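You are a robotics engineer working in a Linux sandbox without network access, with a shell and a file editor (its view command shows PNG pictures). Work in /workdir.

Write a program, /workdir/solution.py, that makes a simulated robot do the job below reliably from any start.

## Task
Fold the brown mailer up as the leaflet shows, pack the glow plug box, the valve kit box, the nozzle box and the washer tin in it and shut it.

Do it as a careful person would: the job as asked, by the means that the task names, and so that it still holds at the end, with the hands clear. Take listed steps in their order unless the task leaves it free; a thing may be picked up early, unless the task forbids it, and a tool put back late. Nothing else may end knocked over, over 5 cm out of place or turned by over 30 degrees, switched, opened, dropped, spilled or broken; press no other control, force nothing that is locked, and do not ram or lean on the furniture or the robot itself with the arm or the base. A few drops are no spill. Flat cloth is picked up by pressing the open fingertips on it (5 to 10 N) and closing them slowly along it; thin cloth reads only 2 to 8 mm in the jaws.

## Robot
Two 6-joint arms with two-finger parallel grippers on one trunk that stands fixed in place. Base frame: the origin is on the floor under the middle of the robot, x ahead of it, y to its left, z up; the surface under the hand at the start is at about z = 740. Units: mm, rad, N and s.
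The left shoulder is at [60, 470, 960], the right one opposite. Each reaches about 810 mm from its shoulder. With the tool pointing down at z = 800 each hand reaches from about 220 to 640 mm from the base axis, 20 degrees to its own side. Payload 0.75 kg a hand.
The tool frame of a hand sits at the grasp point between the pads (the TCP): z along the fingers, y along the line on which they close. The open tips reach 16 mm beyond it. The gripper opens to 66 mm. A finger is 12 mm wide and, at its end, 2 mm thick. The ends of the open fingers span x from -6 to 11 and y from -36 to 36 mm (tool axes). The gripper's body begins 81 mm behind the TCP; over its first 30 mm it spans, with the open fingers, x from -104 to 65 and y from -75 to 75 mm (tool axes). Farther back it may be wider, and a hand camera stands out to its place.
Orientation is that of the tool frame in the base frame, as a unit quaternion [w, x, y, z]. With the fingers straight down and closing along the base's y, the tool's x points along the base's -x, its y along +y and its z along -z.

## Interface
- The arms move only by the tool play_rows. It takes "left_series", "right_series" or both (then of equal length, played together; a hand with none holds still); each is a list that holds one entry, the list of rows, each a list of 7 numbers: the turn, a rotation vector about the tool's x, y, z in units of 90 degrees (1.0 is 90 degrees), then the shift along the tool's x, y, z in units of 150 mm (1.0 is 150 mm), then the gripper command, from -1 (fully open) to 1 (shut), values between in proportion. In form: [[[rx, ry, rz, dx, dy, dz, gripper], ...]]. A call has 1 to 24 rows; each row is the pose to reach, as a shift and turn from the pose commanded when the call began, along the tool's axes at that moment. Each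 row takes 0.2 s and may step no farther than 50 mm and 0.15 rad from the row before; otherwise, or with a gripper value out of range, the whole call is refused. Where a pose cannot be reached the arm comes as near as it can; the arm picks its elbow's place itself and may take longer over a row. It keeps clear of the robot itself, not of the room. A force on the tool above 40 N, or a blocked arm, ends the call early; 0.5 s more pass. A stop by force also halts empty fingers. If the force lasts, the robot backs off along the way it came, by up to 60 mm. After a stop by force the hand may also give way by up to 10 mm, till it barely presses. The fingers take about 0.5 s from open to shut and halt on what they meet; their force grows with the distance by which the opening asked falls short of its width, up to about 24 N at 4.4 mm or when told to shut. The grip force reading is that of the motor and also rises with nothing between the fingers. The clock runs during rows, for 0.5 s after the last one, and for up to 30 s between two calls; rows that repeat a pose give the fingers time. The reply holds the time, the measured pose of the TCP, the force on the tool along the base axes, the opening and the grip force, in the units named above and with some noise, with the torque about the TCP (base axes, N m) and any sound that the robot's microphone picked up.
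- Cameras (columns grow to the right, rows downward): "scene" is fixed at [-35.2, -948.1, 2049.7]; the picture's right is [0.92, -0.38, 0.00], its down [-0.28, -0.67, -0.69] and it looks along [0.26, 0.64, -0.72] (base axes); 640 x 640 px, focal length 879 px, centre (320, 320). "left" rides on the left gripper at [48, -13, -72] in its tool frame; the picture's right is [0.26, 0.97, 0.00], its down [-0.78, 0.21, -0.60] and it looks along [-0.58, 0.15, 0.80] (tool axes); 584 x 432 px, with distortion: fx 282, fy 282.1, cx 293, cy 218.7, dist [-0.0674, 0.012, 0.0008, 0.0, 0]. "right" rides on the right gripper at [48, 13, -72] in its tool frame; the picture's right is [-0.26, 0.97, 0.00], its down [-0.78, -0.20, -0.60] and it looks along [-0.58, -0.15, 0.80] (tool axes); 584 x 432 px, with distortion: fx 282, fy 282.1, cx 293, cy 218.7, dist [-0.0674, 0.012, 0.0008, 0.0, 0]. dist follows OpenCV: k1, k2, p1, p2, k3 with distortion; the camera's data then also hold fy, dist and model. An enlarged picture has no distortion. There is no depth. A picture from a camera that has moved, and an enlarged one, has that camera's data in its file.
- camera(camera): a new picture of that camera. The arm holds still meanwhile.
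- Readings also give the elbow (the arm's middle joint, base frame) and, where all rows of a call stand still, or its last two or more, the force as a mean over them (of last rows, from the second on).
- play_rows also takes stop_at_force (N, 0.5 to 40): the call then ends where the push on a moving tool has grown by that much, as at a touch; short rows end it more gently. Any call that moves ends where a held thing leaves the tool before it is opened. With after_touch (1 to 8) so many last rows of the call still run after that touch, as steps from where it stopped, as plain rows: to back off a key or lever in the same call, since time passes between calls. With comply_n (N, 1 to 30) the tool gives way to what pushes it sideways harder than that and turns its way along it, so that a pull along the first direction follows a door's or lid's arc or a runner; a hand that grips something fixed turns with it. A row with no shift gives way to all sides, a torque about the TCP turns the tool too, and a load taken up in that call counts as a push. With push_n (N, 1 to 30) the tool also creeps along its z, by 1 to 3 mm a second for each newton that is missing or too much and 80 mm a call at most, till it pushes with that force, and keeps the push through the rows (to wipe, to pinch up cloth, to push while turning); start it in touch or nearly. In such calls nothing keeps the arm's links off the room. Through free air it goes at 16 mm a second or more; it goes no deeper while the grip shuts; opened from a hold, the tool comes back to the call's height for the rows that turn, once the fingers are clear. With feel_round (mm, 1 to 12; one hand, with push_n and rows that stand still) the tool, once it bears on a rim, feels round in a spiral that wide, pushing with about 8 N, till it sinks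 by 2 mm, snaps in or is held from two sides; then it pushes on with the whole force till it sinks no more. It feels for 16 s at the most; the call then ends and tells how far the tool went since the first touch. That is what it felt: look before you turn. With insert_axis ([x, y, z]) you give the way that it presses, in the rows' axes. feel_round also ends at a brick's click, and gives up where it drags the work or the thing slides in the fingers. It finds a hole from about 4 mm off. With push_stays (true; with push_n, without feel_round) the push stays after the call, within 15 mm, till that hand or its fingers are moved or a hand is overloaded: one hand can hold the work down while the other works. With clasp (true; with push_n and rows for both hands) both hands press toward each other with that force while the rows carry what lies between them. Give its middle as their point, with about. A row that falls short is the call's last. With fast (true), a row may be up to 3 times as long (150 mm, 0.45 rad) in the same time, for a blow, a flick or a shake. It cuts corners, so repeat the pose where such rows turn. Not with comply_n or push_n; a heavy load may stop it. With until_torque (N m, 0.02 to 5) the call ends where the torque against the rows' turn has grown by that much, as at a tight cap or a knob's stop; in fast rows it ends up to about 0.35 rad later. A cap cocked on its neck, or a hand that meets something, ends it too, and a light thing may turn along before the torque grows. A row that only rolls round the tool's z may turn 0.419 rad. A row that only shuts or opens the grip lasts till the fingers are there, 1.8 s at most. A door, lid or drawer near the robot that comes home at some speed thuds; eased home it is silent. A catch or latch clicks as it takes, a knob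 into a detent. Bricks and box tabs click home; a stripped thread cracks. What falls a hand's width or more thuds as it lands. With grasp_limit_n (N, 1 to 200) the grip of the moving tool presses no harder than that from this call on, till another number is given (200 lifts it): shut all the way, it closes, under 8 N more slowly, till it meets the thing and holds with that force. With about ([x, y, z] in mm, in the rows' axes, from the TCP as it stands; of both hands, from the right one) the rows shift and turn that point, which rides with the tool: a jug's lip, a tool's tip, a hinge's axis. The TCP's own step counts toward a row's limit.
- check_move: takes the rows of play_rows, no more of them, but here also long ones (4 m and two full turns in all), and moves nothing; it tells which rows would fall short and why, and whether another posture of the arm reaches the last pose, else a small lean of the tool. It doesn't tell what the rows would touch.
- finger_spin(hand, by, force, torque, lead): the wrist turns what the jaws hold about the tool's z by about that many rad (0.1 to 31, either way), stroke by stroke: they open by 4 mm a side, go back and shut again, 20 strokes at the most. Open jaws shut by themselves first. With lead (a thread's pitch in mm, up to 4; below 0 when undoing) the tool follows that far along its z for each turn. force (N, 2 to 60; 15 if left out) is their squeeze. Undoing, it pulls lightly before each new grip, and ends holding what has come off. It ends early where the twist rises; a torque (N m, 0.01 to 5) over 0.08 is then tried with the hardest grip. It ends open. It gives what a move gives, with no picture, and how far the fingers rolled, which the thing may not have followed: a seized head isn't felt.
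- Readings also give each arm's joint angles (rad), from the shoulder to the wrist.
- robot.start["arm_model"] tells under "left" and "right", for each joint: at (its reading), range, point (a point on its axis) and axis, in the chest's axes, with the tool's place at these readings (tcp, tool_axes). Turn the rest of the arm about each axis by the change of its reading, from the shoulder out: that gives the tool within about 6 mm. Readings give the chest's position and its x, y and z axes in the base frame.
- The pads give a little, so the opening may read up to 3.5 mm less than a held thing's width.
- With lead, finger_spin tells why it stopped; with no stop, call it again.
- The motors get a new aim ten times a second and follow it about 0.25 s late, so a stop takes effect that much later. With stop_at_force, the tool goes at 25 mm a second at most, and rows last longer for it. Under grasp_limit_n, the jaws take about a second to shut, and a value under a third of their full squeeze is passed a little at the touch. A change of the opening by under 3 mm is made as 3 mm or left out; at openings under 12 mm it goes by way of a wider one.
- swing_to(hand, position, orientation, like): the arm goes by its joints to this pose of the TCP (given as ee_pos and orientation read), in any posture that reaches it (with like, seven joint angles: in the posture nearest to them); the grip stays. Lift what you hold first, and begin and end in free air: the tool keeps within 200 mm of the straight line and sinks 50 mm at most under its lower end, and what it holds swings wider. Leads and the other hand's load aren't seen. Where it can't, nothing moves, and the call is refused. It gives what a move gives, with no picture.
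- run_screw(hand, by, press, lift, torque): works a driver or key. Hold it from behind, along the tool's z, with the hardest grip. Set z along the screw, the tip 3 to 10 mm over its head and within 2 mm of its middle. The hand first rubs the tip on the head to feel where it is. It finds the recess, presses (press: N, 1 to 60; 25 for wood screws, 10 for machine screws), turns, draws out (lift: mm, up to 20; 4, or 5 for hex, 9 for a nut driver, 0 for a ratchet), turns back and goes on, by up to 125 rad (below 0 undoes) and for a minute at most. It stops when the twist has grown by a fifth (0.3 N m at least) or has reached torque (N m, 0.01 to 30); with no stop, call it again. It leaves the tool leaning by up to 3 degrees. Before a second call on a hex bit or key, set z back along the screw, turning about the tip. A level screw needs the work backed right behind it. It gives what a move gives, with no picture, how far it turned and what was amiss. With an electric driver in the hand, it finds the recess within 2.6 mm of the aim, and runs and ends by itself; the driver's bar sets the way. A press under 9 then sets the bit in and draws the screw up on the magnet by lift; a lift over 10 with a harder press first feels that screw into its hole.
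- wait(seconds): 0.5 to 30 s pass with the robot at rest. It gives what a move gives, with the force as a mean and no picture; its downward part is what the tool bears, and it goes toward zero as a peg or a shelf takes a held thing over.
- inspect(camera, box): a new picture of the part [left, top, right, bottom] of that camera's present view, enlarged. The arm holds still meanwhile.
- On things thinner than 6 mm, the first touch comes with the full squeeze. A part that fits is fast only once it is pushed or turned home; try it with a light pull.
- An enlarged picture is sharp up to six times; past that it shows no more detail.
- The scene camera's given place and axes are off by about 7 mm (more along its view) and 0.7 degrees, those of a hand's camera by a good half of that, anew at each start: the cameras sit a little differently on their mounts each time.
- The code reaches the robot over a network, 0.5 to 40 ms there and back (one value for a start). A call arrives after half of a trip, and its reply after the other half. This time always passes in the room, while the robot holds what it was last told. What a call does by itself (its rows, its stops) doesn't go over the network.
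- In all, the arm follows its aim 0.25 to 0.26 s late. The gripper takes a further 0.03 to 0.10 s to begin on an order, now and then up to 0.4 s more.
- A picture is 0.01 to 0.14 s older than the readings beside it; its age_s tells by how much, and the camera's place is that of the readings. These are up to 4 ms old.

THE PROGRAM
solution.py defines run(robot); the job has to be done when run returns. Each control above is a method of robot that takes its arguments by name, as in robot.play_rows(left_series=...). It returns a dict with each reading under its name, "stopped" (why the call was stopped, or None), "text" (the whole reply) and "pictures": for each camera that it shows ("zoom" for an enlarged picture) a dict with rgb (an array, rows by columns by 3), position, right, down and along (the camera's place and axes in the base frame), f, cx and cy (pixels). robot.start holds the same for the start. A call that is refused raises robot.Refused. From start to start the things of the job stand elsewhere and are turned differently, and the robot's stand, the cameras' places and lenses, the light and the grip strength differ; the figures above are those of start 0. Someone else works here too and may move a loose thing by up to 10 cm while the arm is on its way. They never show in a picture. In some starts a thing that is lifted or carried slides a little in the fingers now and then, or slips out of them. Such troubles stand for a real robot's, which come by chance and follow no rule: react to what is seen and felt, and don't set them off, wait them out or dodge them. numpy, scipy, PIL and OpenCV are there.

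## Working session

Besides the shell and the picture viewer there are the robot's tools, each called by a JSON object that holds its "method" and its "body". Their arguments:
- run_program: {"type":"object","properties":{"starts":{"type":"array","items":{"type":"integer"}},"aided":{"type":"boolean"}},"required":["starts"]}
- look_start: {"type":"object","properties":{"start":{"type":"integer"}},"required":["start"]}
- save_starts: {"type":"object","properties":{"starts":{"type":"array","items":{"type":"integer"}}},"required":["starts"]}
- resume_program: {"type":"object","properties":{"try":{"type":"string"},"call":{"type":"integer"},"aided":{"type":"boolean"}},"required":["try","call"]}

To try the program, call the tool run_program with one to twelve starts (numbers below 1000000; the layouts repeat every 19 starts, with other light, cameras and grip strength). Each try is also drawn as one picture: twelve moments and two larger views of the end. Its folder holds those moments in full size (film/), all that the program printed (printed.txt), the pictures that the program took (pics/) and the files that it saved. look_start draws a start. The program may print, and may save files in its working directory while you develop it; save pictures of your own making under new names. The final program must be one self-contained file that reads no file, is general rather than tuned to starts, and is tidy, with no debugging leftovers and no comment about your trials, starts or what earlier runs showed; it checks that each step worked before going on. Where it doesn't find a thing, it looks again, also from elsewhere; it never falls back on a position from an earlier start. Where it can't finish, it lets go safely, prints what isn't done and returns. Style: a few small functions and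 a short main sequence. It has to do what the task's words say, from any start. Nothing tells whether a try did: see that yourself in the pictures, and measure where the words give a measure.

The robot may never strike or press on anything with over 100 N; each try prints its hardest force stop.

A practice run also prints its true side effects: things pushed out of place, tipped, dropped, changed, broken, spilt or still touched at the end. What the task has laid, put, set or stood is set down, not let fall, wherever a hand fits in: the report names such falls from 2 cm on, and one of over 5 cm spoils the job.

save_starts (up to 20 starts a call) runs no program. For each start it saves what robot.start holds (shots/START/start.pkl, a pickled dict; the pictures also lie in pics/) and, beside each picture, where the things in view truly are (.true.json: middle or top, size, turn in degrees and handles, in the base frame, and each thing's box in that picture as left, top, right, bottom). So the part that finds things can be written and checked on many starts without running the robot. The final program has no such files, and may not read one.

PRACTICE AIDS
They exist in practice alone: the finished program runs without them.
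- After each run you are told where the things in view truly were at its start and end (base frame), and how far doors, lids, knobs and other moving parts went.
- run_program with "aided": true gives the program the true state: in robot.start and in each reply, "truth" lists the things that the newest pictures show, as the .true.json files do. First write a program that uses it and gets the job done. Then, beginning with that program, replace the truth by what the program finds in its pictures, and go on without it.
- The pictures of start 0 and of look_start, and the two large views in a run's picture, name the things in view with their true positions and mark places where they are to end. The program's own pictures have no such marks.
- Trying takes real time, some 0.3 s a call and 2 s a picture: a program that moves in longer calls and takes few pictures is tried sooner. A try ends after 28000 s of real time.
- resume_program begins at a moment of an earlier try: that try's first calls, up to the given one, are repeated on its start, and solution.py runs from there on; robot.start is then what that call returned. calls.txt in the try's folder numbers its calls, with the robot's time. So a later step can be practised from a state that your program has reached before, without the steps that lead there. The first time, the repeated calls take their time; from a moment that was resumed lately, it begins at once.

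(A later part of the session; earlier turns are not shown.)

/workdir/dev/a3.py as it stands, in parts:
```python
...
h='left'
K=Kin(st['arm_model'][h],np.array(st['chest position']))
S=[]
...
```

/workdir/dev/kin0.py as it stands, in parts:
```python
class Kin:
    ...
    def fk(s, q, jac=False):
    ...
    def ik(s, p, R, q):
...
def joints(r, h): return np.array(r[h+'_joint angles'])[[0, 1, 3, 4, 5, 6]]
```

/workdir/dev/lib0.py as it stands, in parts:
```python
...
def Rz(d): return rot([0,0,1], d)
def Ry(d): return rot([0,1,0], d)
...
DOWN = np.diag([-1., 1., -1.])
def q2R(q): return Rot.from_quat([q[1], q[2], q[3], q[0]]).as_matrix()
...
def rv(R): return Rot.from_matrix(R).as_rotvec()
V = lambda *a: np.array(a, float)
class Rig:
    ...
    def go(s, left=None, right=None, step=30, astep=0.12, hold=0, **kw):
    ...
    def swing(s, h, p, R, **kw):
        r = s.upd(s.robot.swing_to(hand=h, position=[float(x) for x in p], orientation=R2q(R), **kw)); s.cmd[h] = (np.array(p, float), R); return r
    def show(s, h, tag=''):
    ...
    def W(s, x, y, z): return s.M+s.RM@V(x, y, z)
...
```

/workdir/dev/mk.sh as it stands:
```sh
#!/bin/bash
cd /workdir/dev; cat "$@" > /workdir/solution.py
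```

View /workdir/pics/m.png

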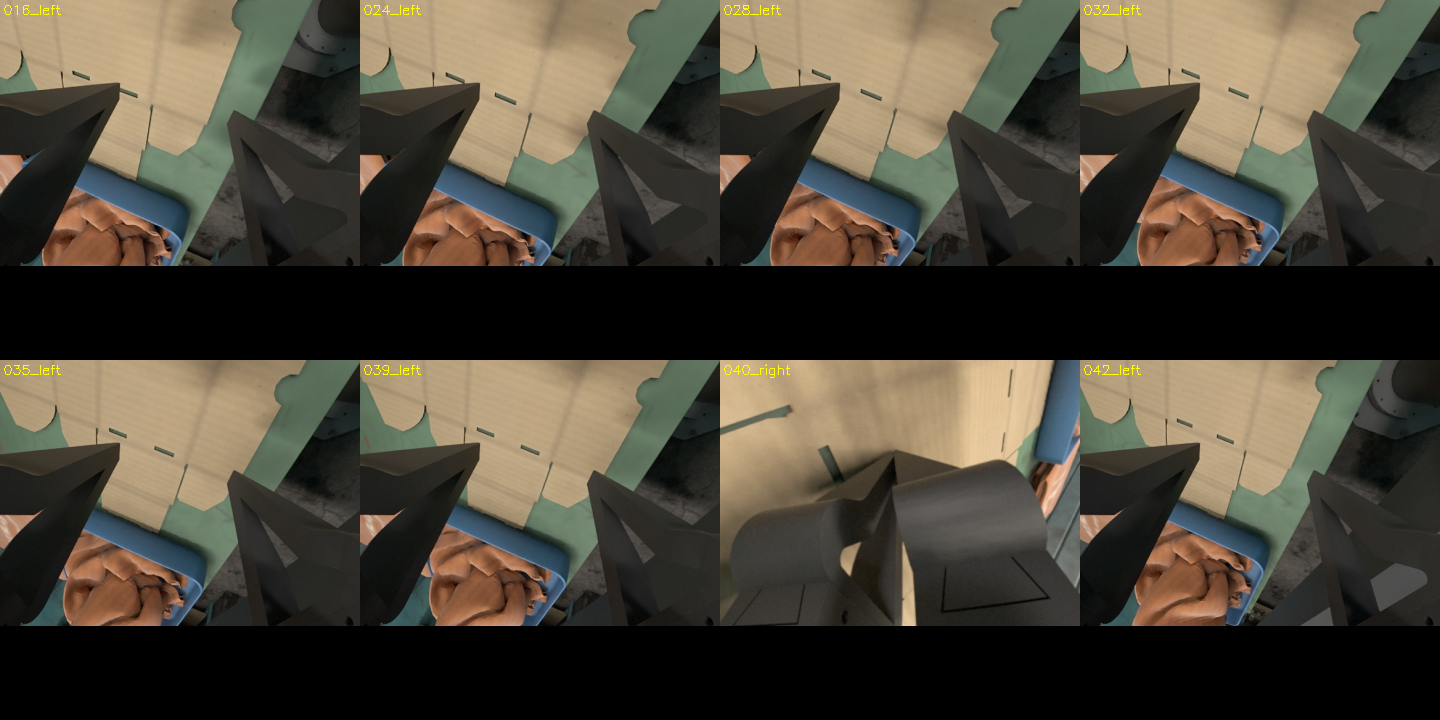

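```bash
cd /workdir/dev; cat > vis0.py <<'EOF'
from scipy.ndimage import map_coordinates
HALF = [[(-112, 11), (-112, 91)], [(-109.5, 93), (-108, 116), (-94, 141.5), (-60, 141.5)], [(-55.5, 142), (-55.5, 153.5)],
        [(-51.5, 155), (-49, 216.5), (-40, 216.5)], [(-16, 216.5), (16, 216.5)], [(40, 216.5), (49, 216.5), (51.5, 155)], [(55.5, 153.5), (55.5, 142)],
        [(60, 141.5), (94, 141.5), (108, 116), (109.5, 100)], [(121, 101), (132, 113), (145, 124), (158, 132), (193, 132), (209, 83)],
        [(217, 78), (250, 78)], [(268.5, 60), (268.5, 0)],
        [(17.3, 85.3), (39.6, 85.3)], [(39.6, 89.7), (17.3, 89.7)], [(-39.6, 85.3), (-17.3, 85.3)], [(-17.3, 89.7), (-39.6, 89.7)]]
def outline(step=4.):
    P = []; N = []; I = []; k = 0
    for line in HALF:
        for a, b in zip(line[:-1], line[1:]):
            a, b = V(*a), V(*b); L = np.linalg.norm(b-a); t = (b-a)/L; n = max(1, int((L-2)/step))
            for f in (np.arange(n)+.5)/n:
                p = a+t*(1+f*(L-2))
                for m in (1, -1):
                    P.append([p[0], p[1]*m, 3]); N.append([-t[1], t[0]*m, 0]); I.append(k+f)
            k += 1
    return np.array(P), np.array(N), np.array(I)
def cam_pose(pic):
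    R = np.c_[pic['right'], pic['down'], pic['along']]; return np.array(pic['position'], float), Rot.from_matrix(R).as_matrix()
def pixels(pic, C):
    z = np.maximum(C[..., 2], 1); x, y = C[..., 0]/z, C[..., 1]/z
    if 'dist' in pic:
        k1, k2, p1, p2, k3 = pic['dist']; r = np.minimum(x*x+y*y, 3); f = 1+r*(k1+r*(k2+r*k3))
        x, y = x*f+2*p1*x*y+p2*(r+2*x*x), y*f+p1*(r+2*y*y)+2*p2*x*y
    return np.stack([pic['cx']+pic['f']*x-.5, pic['cy']+pic.get('fy', pic['f'])*y-.5], -1)
def project(pic, pose, P): return pixels(pic, (P-pose[0])@pose[1])
def sample(img, uv): return map_coordinates(img, [uv[..., 1], uv[..., 0]], order=1, mode='constant', cval=np.nan)
def cardness(rgb):
    f = cv2.GaussianBlur(rgb.astype('f4'), (0, 0), .7)+8; r, g, b = f[..., 0], f[..., 1], f[..., 2]
    return np.log(r), np.log(r/g), np.log(g/b), f.max(2)
def fit_cam(pic, pose, P, N, reach=(30, 20, 12, 8, 5, 3, 3, 2), prior=(12., .08)):
    lr, rg, gb, mx = cardness(pic['rgb']); lin = np.exp(lr)
    p0, R0 = pose
    for w in reach:
        uv = project(pic, pose, P); n = project(pic, pose, P+N*.5)-uv
        t = project(pic, pose, P+np.cross(N, [0, 0, 1])*.5)-uv; t /= np.linalg.norm(t, axis=1)[:, None]
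        n -= t*(n*t).sum(1)[:, None]; n /= np.linalg.norm(n, axis=1)[:, None]
        s = np.arange(-w-3, w+3.01, .5); G = uv[:, None]+s[None, :, None]*n[:, None]
        a = sample(lin, G); c = sample(rg, G); m = sample(mx, G)
        d = (a[:, 4:-8]-a[:, 8:-4])/np.nanmax(np.nan_to_num(a, nan=1), 1)[:, None]
        ok = (c[:, :-12] > .04) & (c[:, :-12] < .45) & ((c[:, 12:] < .03) & (m[:, 12:] > 55) | (w <= 3))
        d = np.nan_to_num(d); sc = np.where(ok, d, 0)*(1-.3*(s[6:-6]/w)**2)
        k = sc.argmax(1).clip(1, sc.shape[1]-2); i = np.arange(len(P))
        good = (sc[i, k] > .12) & (((P-pose[0])@pose[1])[:, 2] > 30)
        den = d[i, k-1]-2*d[i, k]+d[i, k+1]
        off = s[6:-6][k]+np.clip(.25*(d[i, k-1]-d[i, k+1])/np.minimum(den, -1e-6), -.3, .3)
        tgt = uv+off[:, None]*n
        for it in range(4):
            def res(x): return ((project(pic, (pose[0]+x[:3], Rot.from_rotvec(x[3:]).as_matrix()@pose[1]), P[good])-tgt[good])*n[good]).sum(1)
            e = res(np.zeros(6)); h = V(.1, .1, .1, 1e-3, 1e-3, 1e-3); J = np.stack([(res(np.eye(6)[j]*h[j])-e)/h[j] for j in range(6)], 1)
            sg = max(w/4., .6); W = 1/(1+(e/sg)**2)**2/sg**2/4
            Pr = np.diag(1/np.repeat(prior, 3)**2); x0 = np.r_[pose[0]-p0, rv(pose[1]@R0.T)]
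            H = J.T@(J*W[:, None])+Pr
            x = -np.linalg.solve(H, J.T@(W*e)+Pr@x0)
            pose = (pose[0]+x[:3], Rot.from_rotvec(x[3:]).as_matrix()@pose[1])
    e = np.full(len(P), np.nan); e[good] = res(np.zeros(6))
    return pose, e, H
def coarse(pic, pose, P, N, about):
    lr, rg, gb, mx = cardness(pic['rgb'])
    m = np.where(mx < 55, 0, np.where((rg > .04) & (rg < .45), 1., -1.)).astype('f4'); m = cv2.GaussianBlur(m, (0, 0), 3)
    Pi, Po = (P-N*5)[::3], (P+N*5)[::3]; best = (-1e9, pose)
    g = np.radians(np.arange(-7.5, 7.6, 1.5))
    for r in np.stack(np.meshgrid(g, g, g), -1).reshape(-1, 3):
        E = Rot.from_rotvec(r).as_matrix(); q = (about+E@(pose[0]-about), E@pose[1])
        sc = np.nansum(sample(m, project(pic, q, Pi))-sample(m, project(pic, q, Po)))
        if sc > best[0]: best = (sc, q)
    return best[1]
EOF
cat > a4.py <<'EOF'
exec(open('lib0.py').read()); exec(open('kin0.py').read()); exec(open('vis0.py').read())
D=pickle.load(open('/workdir/runs/004_start5/log.pkl','rb')); st=D['start']
P,N,I=outline(); RM=Rz(1.1); M=V(372.5,10,740); Pw=P@RM.T+M; Nw=N@RM.T
out=[];ims=[];EE=[]
for l in D['log']:
    pic=l['pic']
    if pic is None: continue
    h=l['h']; tp=np.array(l['r'][h+'_ee_pos']); p0=cam_pose(pic)
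    p1=coarse(pic,p0,Pw,Nw,tp)
    p2,e,H=fit_cam(pic,p1,Pw,Nw,reach=(14,10,8,5,3,3,2,2))
    E=p2[1]@p0[1].T; tip=p2[0]+E@(tp-p0[0])
    n=np.sum(np.abs(e)<1); 
    if len(out)%4==0: print(h,n,'rms %.2f'%np.sqrt(np.nanmean(np.minimum(e**2,1))),'dtcp',tip-tp,'rot',np.degrees(rv(E)),'sd',np.sqrt(np.diag(np.linalg.inv(H)))[:3].round(2))
    out.append(dict(h=h,q=joints(l['r'],h),cam0=p0,cam=p2,n=n,H=H,tcp=tp,Rt=q2R(l['r'][h+'_orientation']),pic=pic))
    sc=np.linalg.norm(project(pic,p2,Pw+Nw)-project(pic,p2,Pw),axis=1); EE.append(np.where(np.abs(e)<2.5,-e/sc,np.nan))
    im=pic['rgb'][...,::-1].copy()
    for u,ee in zip(project(pic,p2,Pw),e):
        if np.all(np.abs(u)<1e4): cv2.circle(im,tuple(np.round(u).astype(int)),1,(255,0,0) if abs(ee)<1 else (0,0,255),-1)
    ims.append(im)
pickle.dump(out,open('fits.pkl','wb'))
EE=np.array(EE)
for k in range(int(I.max())+1):
    s=(I//1==k); print(k,P[s][0,:2],[round(float(np.nanmedian(EE[:,s&(I%1>=a)&(I%1<=a+.5)])),2) for a in (0,.5)],end='; ')
cv2.imwrite('../pics/m.png',np.vstack([np.hstack(ims[0:2]),np.hstack(ims[40:42])]))
EOF
time python3 a4.py 2>&1 | grep -v Warn
```

```text
left 190 rms 0.37 dtcp [-3.1  1.7 -5.6] rot [-2.5  1.   2.2] sd [0.5 0.5 0.4]
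left 207 rms 0.41 dtcp [-1.6 -5.3 -4.3] rot [-2.9  2.1  2.3] sd [0.6 0.4 0.5]
left 232 rms 0.40 dtcp [-2.4 -0.5 -3.8] rot [-2.5  0.8  3.1] sd [0.6 0.5 0.5]
left 258 rms 0.41 dtcp [-4.2 -3.1 -0.9] rot [-2.3  2.2  3.1] sd [0.3 0.9 0.4]
left 189 rms 0.39 dtcp [-2.9 -4.5 -3.5] rot [-2.8  2.7  2.7] sd [0.2 0.5 0.5]
left 264 rms 0.44 dtcp [-0.2 -2.2 -0.3] rot [-2.3  1.5  3.6] sd [0.3 0.6 0.7]
left 196 rms 0.41 dtcp [-1.8 -1.2 -2.1] rot [-2.3  1.3  3.4] sd [0.3 0.5 0.6]
left 176 rms 0.39 dtcp [-2.4 -0.9 -4.6] rot [-2.4  0.6  3.2] sd [0.4 0.4 0.3]
left 220 rms 0.43 dtcp [-3.8 -4.3 -0.4] rot [-2.6  2.2  3.1] sd [0.3 0.8 0.4]
right 258 rms 0.35 dtcp [-6.7 -2.   0.9] rot [-1.7  2.   1. ] sd [0.2 0.6 0.5]
right 213 rms 0.49 dtcp [0.4 2.6 6.9] rot [0.2 0.5 2.1] sd [0.3 0.6 0.5]
right 225 rms 0.43 dtcp [-2.8 -0.5  4.8] rot [0.7 0.8 2. ] sd [0.4 0.3 0.3]
right 196 rms 0.40 dtcp [-3.6  0.4  6.1] rot [0.3 1.1 2.3] sd [0.3 0.5 0.5]
right 181 rms 0.43 dtcp [2.2 3.4 6.4] rot [0.6 0.5 2.3] sd [0.7 0.8 0.4]
right 174 rms 0.52 dtcp [0.8 2.3 5.8] rot [-0.1  0.6  2. ] sd [0.6 0.5 0.5]
right 261 rms 0.42 dtcp [ 2.5 -2.2  7.8] rot [ 0.8 -1.   1.4] sd [0.3 0.5 0.6]
right 216 rms 0.55 dtcp [-0.5  2.   6.6] rot [1.2 0.7 2.2] sd [0.4 0.7 0.6]
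right 195 rms 0.41 dtcp [-1.7 -0.7  5.7] rot [1.  0.2 2.1] sd [0.4 0.3 0.3]
0 [-112.    14.1] [0.05, 0.04]; 1 [-109.3   96.1] [0.4, 0.36]; 2 [-106.4  118.9] [0.21, -0.01]; 3 [-91.  141.5] [-0.17, -0.24]; 4 [-55.5 145.4] [-0.31, -0.32]; 5 [-51.4 158.1] [-0.33, -0.6]; 6 [-44.5 216.5] [0.05, 0.05]; 7 [-12.9 216.5] [-0.06, -0.06]; 8 [ 44.5 216.5] [-0.31, -0.31]; 9 [ 49.1 213.4] [-0.05, 0.09]; 10 [ 55.5 150.1] [0.38, 0.4]; 11 [ 63.  141.5] [-0.68, -0.69]; 12 [ 95.6 138.6] [0.15, 0.34]; 13 [108.3 112.7] [0.51, 0.35]; 14 [123.3 103.5] [-0.05, 0.03]; 15 [134.7 115.3] [-0.23, -0.46]; 16 [147.7 125.7] [-0.77, -0.83]; 17 [161.1 132. ] [-0.38, -0.4]; 18 [194.  129.1] [0.25, 0.68]; 19 [220.2  78. ] [-0.2, -0.2]; 20 [268.5  56.9] [-0.19, -0.13]; 21 [20.3 85.3] [-0.16, -0.17]; 22 [36.6 89.7] [0.04, 0.02]; 23 [-36.6  85.3] [-0.07, -0.08]; 24 [-20.3  89.7] [-0.07, -0.1]; 
real	0m13.213s
user	0m12.781s
sys	0m0.517s
```

View /workdir/pics/m.png

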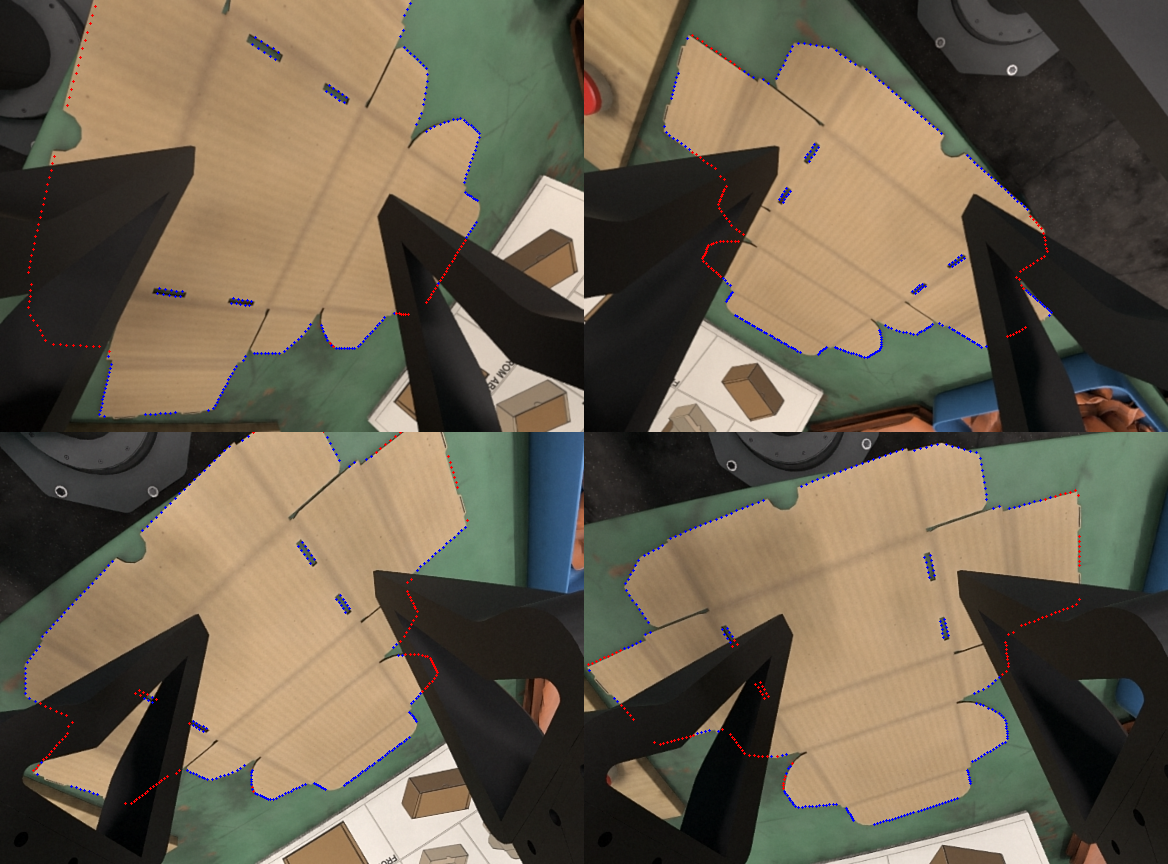

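```bash
cd /workdir/dev; cat > a5.py <<'EOF'
exec(open('lib0.py').read()); exec(open('kin0.py').read()); exec(open('vis0.py').read())
from scipy.optimize import least_squares
np.set_printoptions(precision=2)
D=pickle.load(open('/workdir/runs/004_start5/log.pkl','rb')); st=D['start']
F=pickle.load(open('fits.pkl','rb'))
for h in ('left','right'):
    K=Kin(st['arm_model'][h],np.array(st['chest position']))
    S=[f for f in F if f['h']==h and f['n']>130]
    for f in S:
        p,R,J,A,P=K.fk(f['q'],True)
        lev=lambda X:-np.array([np.cross(A[i],X-P[i])[2]/1000 for i in range(6)])
        hand=p-R[:,2]*115-R[:,0]*12
        f['tau']=9.81*(lev((P[1]+P[2])/2)*.8*V(0,1,0,0,0,0)+lev((P[2]+P[4])/2)*.75*V(0,1,1,0,0,0)+lev(hand)*.9)
        f['cp']=f['Rt'].T@(f['cam0'][0]-f['tcp']); f['cR']=f['Rt'].T@f['cam0'][1]
    cp=np.mean([f['cp'] for f in S],0); cR=Rot.from_matrix([f['cR'] for f in S]).mean().as_matrix()
    print(h,len(S),cp,np.std([f['cp'] for f in S],0),cR.T.round(4).tolist())
    for name,mask in (('off',[1,1,0,0,0]),('off+flex',[1,1,1,0,0]),('off+flex+lash',[1,1,1,1,0]),('all',[1,1,1,1,1])):
        m=np.repeat(mask,6)
        def res(x,raw=False):
            x=x*m; o=[]
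            for f in S:
                q=f['q']+(x[0:6]+x[12:18]*f['tau']+x[18:24]*np.tanh(f['tau']/.03))/1000
                p,R=K.fk(q); p=p+x[24:27]; c=p+R@(cp+x[6:9]); Rc=R@Rot.from_rotvec(x[9:12]/1000).as_matrix()@cR
                E=f['cam'][1]@Rc.T
                if raw: o.append(np.r_[f['cam'][0]+E@(p-c)-p,np.degrees(rv(E))])
                else: o.append(np.r_[f['cam'][0]+E@(p-c)-p,rv(E)*200])
            return np.array(o) if raw else np.r_[np.ravel(o),x/np.r_[[50]*6,[3]*3,[6]*3,[10]*6,[20]*6,[2]*6]]
        s=least_squares(res,np.zeros(30),loss='soft_l1'); x=s.x*m
        print(name,'res',res(s.x,True).std(0)); print('   off',x[:6],'cam',x[6:12],'\n   flex',x[12:18],'lash',x[18:24],x[24:27])
EOF
time python3 a5.py
```

```text
left 36 [ 47.73 -12.57 -72.75] [0.2  0.18 0.14] [[0.2549, 0.967, -0.0001], [-0.7761, 0.2046, -0.5965], [-0.5768, 0.1521, 0.8026]]
off res [0.66 1.21 1.24 0.2  0.15 0.23]
   off [-10.42 -12.45  16.8   44.39 -31.78  29.46] cam [ 2.29 -0.27  3.98 -3.26  4.47 -0.4 ] 
   flex [ 0. -0. -0.  0. -0. -0.] lash [ 0. -0. -0.  0.  0.  0.] [0. 0. 0.]
off+flex res [0.62 1.1  1.08 0.2  0.18 0.2 ]
   off [ -9.77 -23.75  32.95  42.6  -29.69  30.39] cam [ 1.96 -0.21  4.76 -2.75  4.62 -0.42] 
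   flex [ 0.    1.17 -4.36  9.13 -7.19  1.65] lash [0. 0. 0. 0. 0. 0.] [ 0. -0. -0.]
off+flex+lash res [0.61 1.08 1.08 0.21 0.17 0.19]
   off [ -9.72 -20.97  29.56  42.08 -28.86  30.22] cam [ 1.9  -0.23  4.77 -2.57  4.29 -0.41] 
   flex [-0.    1.21 -4.54  2.75 -1.1   0.11] lash [-0.   -3.13  4.16  2.05 -1.84  1.51] [ 0. -0.  0.]
all res [0.5  1.06 1.07 0.19 0.14 0.2 ]
   off [ -8.24 -13.61  24.85  43.13 -25.4   31.18] cam [ 2.05 -0.76  3.69 -3.37  4.29 -0.32] 
   flex [ 0.    0.92 -6.13  0.21  0.42  0.06] lash [-0.   -2.12  3.62  1.2  -1.3   1.83] [ 0.01  2.38 -1.2 ]
right 36 [ 49.29  12.69 -72.97] [0.16 0.17 0.15] [[-0.2571, 0.9664, -0.0001], [-0.7756, -0.2064, -0.5965], [-0.5764, -0.1533, 0.8026]]
off res [0.43 0.76 0.84 0.17 0.14 0.17]
   off [ -8.47   1.78  -2.83  23.02  -1.35 -53.94] cam [ 1.5   3.01 -6.17  1.49  2.3  -0.89] 
   flex [ 0. -0. -0.  0. -0.  0.] lash [-0.  0.  0. -0.  0.  0.] [ 0. -0. -0.]
off+flex res [0.47 0.77 0.84 0.17 0.13 0.17]
   off [ -8.56   1.65  -4.8   23.06  -1.82 -54.1 ] cam [ 1.55  3.05 -6.23  1.46  2.5  -0.89] 
   flex [-0.    0.02  0.61 -1.81  1.99  0.9 ] lash [-0.  0.  0.  0. -0. -0.] [-0. -0.  0.]
off+flex+lash res [0.46 0.78 0.84 0.17 0.14 0.15]
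   off [ -8.54   0.8   -3.11  23.12  -1.65 -54.23] cam [ 1.51  3.05 -6.08  1.3   2.33 -0.89] 
   flex [ 0.    0.08  0.22 -4.63  0.49 -0.27] lash [ 0.    0.13 -0.5   0.96  0.65  0.9 ] [ 0.  0. -0.]
all res [0.46 0.73 0.85 0.16 0.12 0.14]
   off [ -3.57  -6.32  -1.69  22.7   -0.5  -49.56] cam [ 1.64  3.38 -6.67  0.73  1.61 -0.88] 
   flex [-0.    0.38  1.4  -2.68  0.03 -0.25] lash [ 0.   -1.02 -0.27  0.97 -0.2   1.51] [ 2.99 -0.3  -1.96]
real	0m17.660s
user	0m17.435s
sys	0m0.244s
```

```bash
cd /workdir/dev; cat > e5.py <<'EOF'
def run(robot):
    g = Rig(robot); rng = np.random.default_rng(1); log = []
    K = {h: Kin(robot.start['arm_model'][h], np.array(robot.start['chest position'])) for h in ('left', 'right')}
    for P, tilt in (((380, 250, 900), 0), ((560, 180, 900), 35), ((330, 400, 930), -10), ((430, 130, 880), 55)):
        q = {}
        for h, sg in (('left', 1), ('right', -1)):
            p = V(*P)*[1, sg, 1]; az = np.degrees(np.arctan2(p[1]-470*sg, p[0]-60))+(25*sg if tilt > 40 else 0); R = Rz(az)@Ry(-tilt)@Rz(-az)@DOWN
            g.swing(h, p, R); q[h] = K[h].ik(p, R, joints(g.last, h))[0]
        for n in range(30):
            d = rng.choice([-1, 1], 6)*V(.02, .03, .03, .05, .05, .05)*rng.uniform(.1, 1.6, 6)
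            if n % 2: d = -dl*rng.uniform(.5, 1.5) if n % 4 == 1 else -dl+d*.2
            dl = d; m = int(rng.choice([1, 2, 4])); hold = int(rng.choice([0, 2])); W = {}; Q = {}
            for h in q:
                Q[h] = [q[h]+d*(i+1)/m for i in range(m)]; q[h] = Q[h][-1]; W[h] = [K[h].fk(x) for x in Q[h]]
            r = g.go(**W, step=49, astep=.149, hold=hold)
            log.append(dict(P=P, Q=Q, m=m, hold=hold, r={k: v for k, v in r.items() if k not in ('pictures', 'truth')}))
    pickle.dump(dict(log=log, start={k: v for k, v in robot.start.items() if k != 'pictures'}), open('log.pkl', 'wb'))
EOF
./mk.sh lib0.py kin0.py e5.py
cat > a6.py <<'EOF'
exec(open('lib0.py').read()); exec(open('kin0.py').read())
from scipy.optimize import least_squares
import glob,sys
np.set_printoptions(precision=2)
for d in sys.argv[1:]:
  D=pickle.load(open(glob.glob('/workdir/runs/%s*/log.pkl'%d)[0],'rb')); st=D['start']
  for h in ('left','right'):
    K=Kin(st['arm_model'][h],np.array(st['chest position']))
    S=[];bad=None
    for l in D['log']:
        if 'out of reach' in l['r']['text'] or l['r']['stopped']: bad=l['P']
        if bad==l['P']: continue
        q=joints(l['r'],h); p,R,J,A,P=K.fk(q,True)
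        lev=lambda X:-np.array([np.cross(A[i],X-P[i])[2]/1000 for i in range(6)])
        hand=p-R[:,2]*115-R[:,0]*12
        tau=9.81*(lev((P[1]+P[2])/2)*.8*V(0,1,0,0,0,0)+lev((P[2]+P[4])/2)*.75*V(0,1,1,0,0,0)+lev(hand)*.9)
        S.append((q,np.array(l['Q'][h]),tau,l['P'],l['m'],l['hold']))
    pairs=[(a,b) for a,b in zip(S[:-1],S[1:]) if a[3]==b[3]]
    for j in range(6):
        def res(x):
            o=[]
            for a,b in pairs:
                sag=(x[0]+x[1]*b[2][j])/1000; f=(x[2]+x[3]*abs(b[2][j]))/1000; c=b[1][-1,j]
                o.append((b[0][j]-np.clip(a[0][j],c+sag-f,c+sag+f))*1000)
            return np.r_[o,x*.01]
        s=least_squares(res,V(0,2,5,0),loss='soft_l1'); e=res(s.x)[:-4]
        print(d,h,j,len(pairs),s.x,'tau',np.percentile([b[2][j] for a,b in pairs],[0,100]),'res %.2f mad %.2f'%(e.std(),np.median(abs(e))),'by hold',[np.std([x for x,(a,b) in zip(e,pairs) if b[5]==k]).round(1).item() for k in (0,2)],'by m',[np.std([x for x,(a,b) in zip(e,pairs) if b[4]==k]).round(1).item() for k in (1,2,4)])
EOF
```

```text
(no output)
```

{"method": "run_program", "body": {"starts": [5,16]}}

```text
start 5: the program ran to its end; ended at 158 s after 128 calls; force stops 0; side effects: none; picture: runs/007_start5/film.png
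truly, at the start (base frame, mm): brown mailer middle [372.0, 10.0, 741.0], turned -89.0 degrees; glow plug box middle [288.0, -296.0, 762.0], turned 87.0 degrees; brown mailer inside top [376.0, 10.0, 743.0], turned -89.0 degrees; valve kit box middle [348.0, -333.0, 761.0], turned 87.0 degrees; nozzle box middle [462.0, -354.0, 762.0], turned 81.0 degrees; washer tin middle [422.0, -269.0, 761.0], turned 84.0 degrees; brown mailer front wall middle [290.0, 8.0, 741.0], turned to 0.0 degrees (shut 90.0, open 0.0); brown mailer right front ear middle [293.0, -105.0, 741.0], turned to -0.0 degrees (shut 90.0, open 0.0); spares board middle [379.0, -306.0, 746.0], turned 84.0 degrees; blue cloth middle [291.0, -491.0, 758.0], its own corners [[414.0, -477.0, 751.0], [360.0, -548.0, 741.0], [197.0, -462.0, 741.0], [310.0, -402.0, 748.0]], 26% lying open; brown mailer right outer wall middle [375.0, -113.0, 741.0], turned to -0.0 degrees (shut 90.0, open 0.0); brown mailer left front ear middle [289.0, 122.0, 741.0], turned to -0.0 degrees (shut 90.0, open 0.0); brown mailer right wall top middle [375.0, -145.0, 741.0], turned to 0.0 degrees (shut 90.0, open 0.0); brown mailer left outer wall middle [370.0, 132.0, 741.0], turned to -0.0 degrees (shut 90.0, open 0.0); brown mailer back wall middle [456.0, 11.0, 741.0], turned to -0.0 degrees (shut 90.0, open 0.0); brown mailer right inner wall middle [376.0, -177.0, 741.0], turned to 0.0 degrees (shut 90.0, open 0.0)
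truly, at the end (base frame, mm): brown mailer middle [372.0, 10.0, 741.0], turned -89.0 degrees; glow plug box middle [288.0, -296.0, 762.0], turned 87.0 degrees; brown mailer inside top [376.0, 10.0, 743.0], turned -89.0 degrees; valve kit box middle [348.0, -333.0, 761.0], turned 87.0 degrees; nozzle box middle [462.0, -354.0, 762.0], turned 81.0 degrees; washer tin middle [422.0, -269.0, 761.0], turned 84.0 degrees; brown mailer left back ear middle [452.0, 125.0, 741.0], turned to 0.0 degrees (shut 90.0, open 0.0); brown mailer right back ear middle [456.0, -102.0, 741.0], turned to 0.0 degrees (shut 90.0, open 0.0); brown mailer right wall top middle [375.0, -145.0, 741.0], turned to 0.0 degrees (shut 90.0, open 0.0); brown mailer right inner wall middle [376.0, -177.0, 741.0], turned to 0.0 degrees (shut 90.0, open 0.0); brown mailer right outer wall middle [375.0, -113.0, 741.0], turned to -0.0 degrees (shut 90.0, open 0.0); brown mailer left wall top middle [370.0, 165.0, 741.0], turned to 0.0 degrees (shut 90.0, open 0.0); brown mailer left outer wall middle [370.0, 132.0, 741.0], turned to -0.0 degrees (shut 90.0, open 0.0); brown mailer left inner wall middle [369.0, 196.0, 741.0], turned to 0.0 degrees (shut 90.0, open 0.0); brown mailer left lid wing middle [536.0, 116.0, 741.0], turned to 0.0 degrees (shut 90.0, open 0.0); brown mailer right lid wing middle [539.0, -90.0, 741.0], turned to 0.0 degrees (shut 90.0, open 0.0)
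truly, parts that move: brown mailer front wall turns from 90 (shut) to 0 (open) degrees: 0 at the start, 0 to 0 on the way, 0 at the end; brown mailer right front ear turns from 90 (shut) to 0 (open) degrees: -0 at the start, -0 to -0 on the way, -0 at the end; brown mailer right outer wall turns from 90 (shut) to 0 (open) degrees: -0 at the start, -0 to -0 on the way, -0 at the end; brown mailer left front ear turns from 90 (shut) to 0 (open) degrees: -0 at the start, -0 to -0 on the way, -0 at the end; brown mailer right wall top turns from 90 (shut) to 0 (open) degrees: 0 at the start, 0 to 0 on the way, 0 at the end; brown mailer left outer wall turns from 90 (shut) to 0 (open) degrees: -0 at the start, -0 to -0 on the way, -0 at the end; brown mailer back wall turns from 90 (shut) to 0 (open) degrees: -0 at the start, -0 to -0 on the way, -0 at the end; brown mailer right inner wall turns from 90 (shut) to 0 (open) degrees: 0 at the start, 0 to 0 on the way, 0 at the end

start 16: the program ran to its end; ended at 158 s after 128 calls; force stops 0; side effects: none; picture: runs/007_start16/film.png
truly, at the start (base frame, mm): brown mailer middle [375.0, 136.0, 741.0], turned -88.0 degrees; glow plug box middle [531.0, -235.0, 762.0], turned -81.0 degrees; brown mailer inside top [379.0, 136.0, 743.0], turned -88.0 degrees; valve kit box middle [465.0, -211.0, 761.0], turned -81.0 degrees; nozzle box middle [348.0, -215.0, 762.0], turned -87.0 degrees; washer tin middle [406.0, -289.0, 761.0], turned -84.0 degrees; spares board middle [440.0, -244.0, 746.0], turned -84.0 degrees; brown mailer right inner wall middle [382.0, -51.0, 741.0], turned to 0.0 degrees (shut 90.0, open 0.0); blue cloth middle [380.0, -432.0, 758.0], its own corners [[497.0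, -393.0, 751.0], [459.0, -474.0, 741.0], [282.0, -423.0, 741.0], [380.0, -341.0, 748.0]], 26% lying open; brown mailer right wall top middle [381.0, -19.0, 741.0], turned to 0.0 degrees (shut 90.0, open 0.0); brown mailer right outer wall middle [380.0, 13.0, 741.0], turned to -0.0 degrees (shut 90.0, open 0.0); brown mailer right front ear middle [298.0, 19.0, 741.0], turned to -0.0 degrees (shut 90.0, open 0.0); brown mailer front wall middle [292.0, 132.0, 741.0], turned to 0.0 degrees (shut 90.0, open 0.0); brown mailer right back ear middle [461.0, 25.0, 741.0], turned to 0.0 degrees (shut 90.0, open 0.0); red peg middle [630.0, -276.0, 746.0], turned 0.0 degrees; yellow peg middle [634.0, -326.0, 746.0], turned 9.0 degrees
truly, at the end (base frame, mm): brown mailer middle [375.0, 136.0, 741.0], turned -88.0 degrees; glow plug box middle [531.0, -235.0, 762.0], turned -81.0 degrees; brown mailer inside top [379.0, 136.0, 743.0], turned -88.0 degrees; valve kit box middle [465.0, -211.0, 761.0], turned -81.0 degrees; nozzle box middle [348.0, -215.0, 762.0], turned -87.0 degrees; washer tin middle [406.0, -289.0, 761.0], turned -84.0 degrees; brown mailer back wall middle [458.0, 139.0, 741.0], turned to -0.0 degrees (shut 90.0, open 0.0); brown mailer right inner wall middle [382.0, -51.0, 741.0], turned to 0.0 degrees (shut 90.0, open 0.0); spares board middle [440.0, -244.0, 746.0], turned -84.0 degrees; brown mailer right back ear middle [461.0, 25.0, 741.0], turned to 0.0 degrees (shut 90.0, open 0.0); brown mailer lid middle [539.0, 142.0, 741.0], turned to -0.0 degrees (shut 90.0, open 0.0); brown mailer right wall top middle [381.0, -19.0, 741.0], turned to 0.0 degrees (shut 90.0, open 0.0); brown mailer right outer wall middle [380.0, 13.0, 741.0], turned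 to -0.0 degrees (shut 90.0, open 0.0); brown mailer left back ear middle [452.0, 252.0, 741.0], turned to 0.0 degrees (shut 90.0, open 0.0); brown mailer front wall middle [292.0, 132.0, 741.0], turned to 0.0 degrees (shut 90.0, open 0.0); brown mailer left outer wall middle [370.0, 258.0, 741.0], turned to -0.0 degrees (shut 90.0, open 0.0)
truly, parts that move: brown mailer right inner wall turns from 90 (shut) to 0 (open) degrees: 0 at the start, 0 to 0 on the way, 0 at the end; brown mailer right wall top turns from 90 (shut) to 0 (open) degrees: 0 at the start, 0 to 0 on the way, 0 at the end; brown mailer right outer wall turns from 90 (shut) to 0 (open) degrees: -0 at the start, -0 to -0 on the way, -0 at the end; brown mailer right front ear turns from 90 (shut) to 0 (open) degrees: -0 at the start, -0 to -0 on the way, -0 at the end; brown mailer front wall turns from 90 (shut) to 0 (open) degrees: 0 at the start, 0 to 0 on the way, 0 at the end; brown mailer right back ear turns from 90 (shut) to 0 (open) degrees: 0 at the start, 0 to 0 on the way, 0 at the end; brown mailer left outer wall turns from 90 (shut) to 0 (open) degrees: -0 at the start, -0 to -0 on the way, -0 at the end; brown mailer left wall top turns from 90 (shut) to 0 (open) degrees: 0 at the start, 0 to 0 on the way, 0 at the end
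```

```bash
cd /workdir/dev; python3 a6.py 007 008
```

```text
007 left 0 116 [0.43 0.   4.19 0.  ] tau [0. 0.] res 2.26 mad 1.55 by hold [2.4, 2.1] by m [2.2, 2.5, 1.9]
007 left 1 116 [-3.58  3.32  4.37  1.  ] tau [4.01 7.86] res 1.75 mad 0.60 by hold [2.0, 1.4] by m [1.7, 1.8, 1.7]
007 left 2 116 [-2.91  3.54  3.79  1.07] tau [2.62 3.93] res 2.56 mad 1.13 by hold [2.6, 2.5] by m [3.3, 2.2, 2.0]
007 left 3 116 [-0.61 14.83  1.89 -0.52] tau [-0.03  0.3 ] res 4.42 mad 2.33 by hold [4.4, 4.3] by m [3.4, 5.6, 4.0]
007 left 4 116 [-0.39  4.26  1.71  1.13] tau [-0.16  0.53] res 2.55 mad 1.68 by hold [2.7, 2.4] by m [2.9, 2.7, 1.9]
007 left 5 116 [ -0.35  92.02   5.09 -55.51] tau [-0.01  0.03] res 5.20 mad 2.53 by hold [5.3, 5.0] by m [4.5, 6.4, 4.6]
007 right 0 116 [0.2  0.   5.36 0.  ] tau [0. 0.] res 2.03 mad 1.26 by hold [2.2, 1.8] by m [2.2, 2.0, 1.8]
007 right 1 116 [-4.72  3.44  0.62  1.78] tau [4.02 7.88] res 2.06 mad 0.81 by hold [2.1, 2.1] by m [2.6, 1.4, 1.9]
007 right 2 116 [ 4.36  1.56  8.97 -0.2 ] tau [2.64 3.92] res 2.94 mad 1.49 by hold [2.8, 3.1] by m [3.9, 2.0, 2.2]
007 right 3 116 [  0.27  15.5    2.61 -10.63] tau [-0.03  0.3 ] res 4.63 mad 1.87 by hold [4.7, 4.6] by m [6.1, 3.3, 3.5]
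007 right 4 116 [-1.03  7.93  2.13  0.93] tau [-0.16  0.53] res 2.88 mad 2.00 by hold [2.7, 3.1] by m [3.2, 2.3, 2.9]
007 right 5 116 [ -0.58 -46.09   5.97 -44.77] tau [-0.01  0.03] res 5.01 mad 2.82 by hold [5.5, 4.4] by m [6.2, 4.3, 3.8]Traceback (most recent call last):
  File "/workdir/dev/a6.py", line 6, in <module>
    D=pickle.load(open(glob.glob('/workdir/runs/%s*/log.pkl'%d)[0],'rb')); st=D['start']
                       ~~~~~~~~~~~~~~~~~~~~~~~~~~~~~~~~~~~~~~~~^^^
IndexError: list index out of range
```

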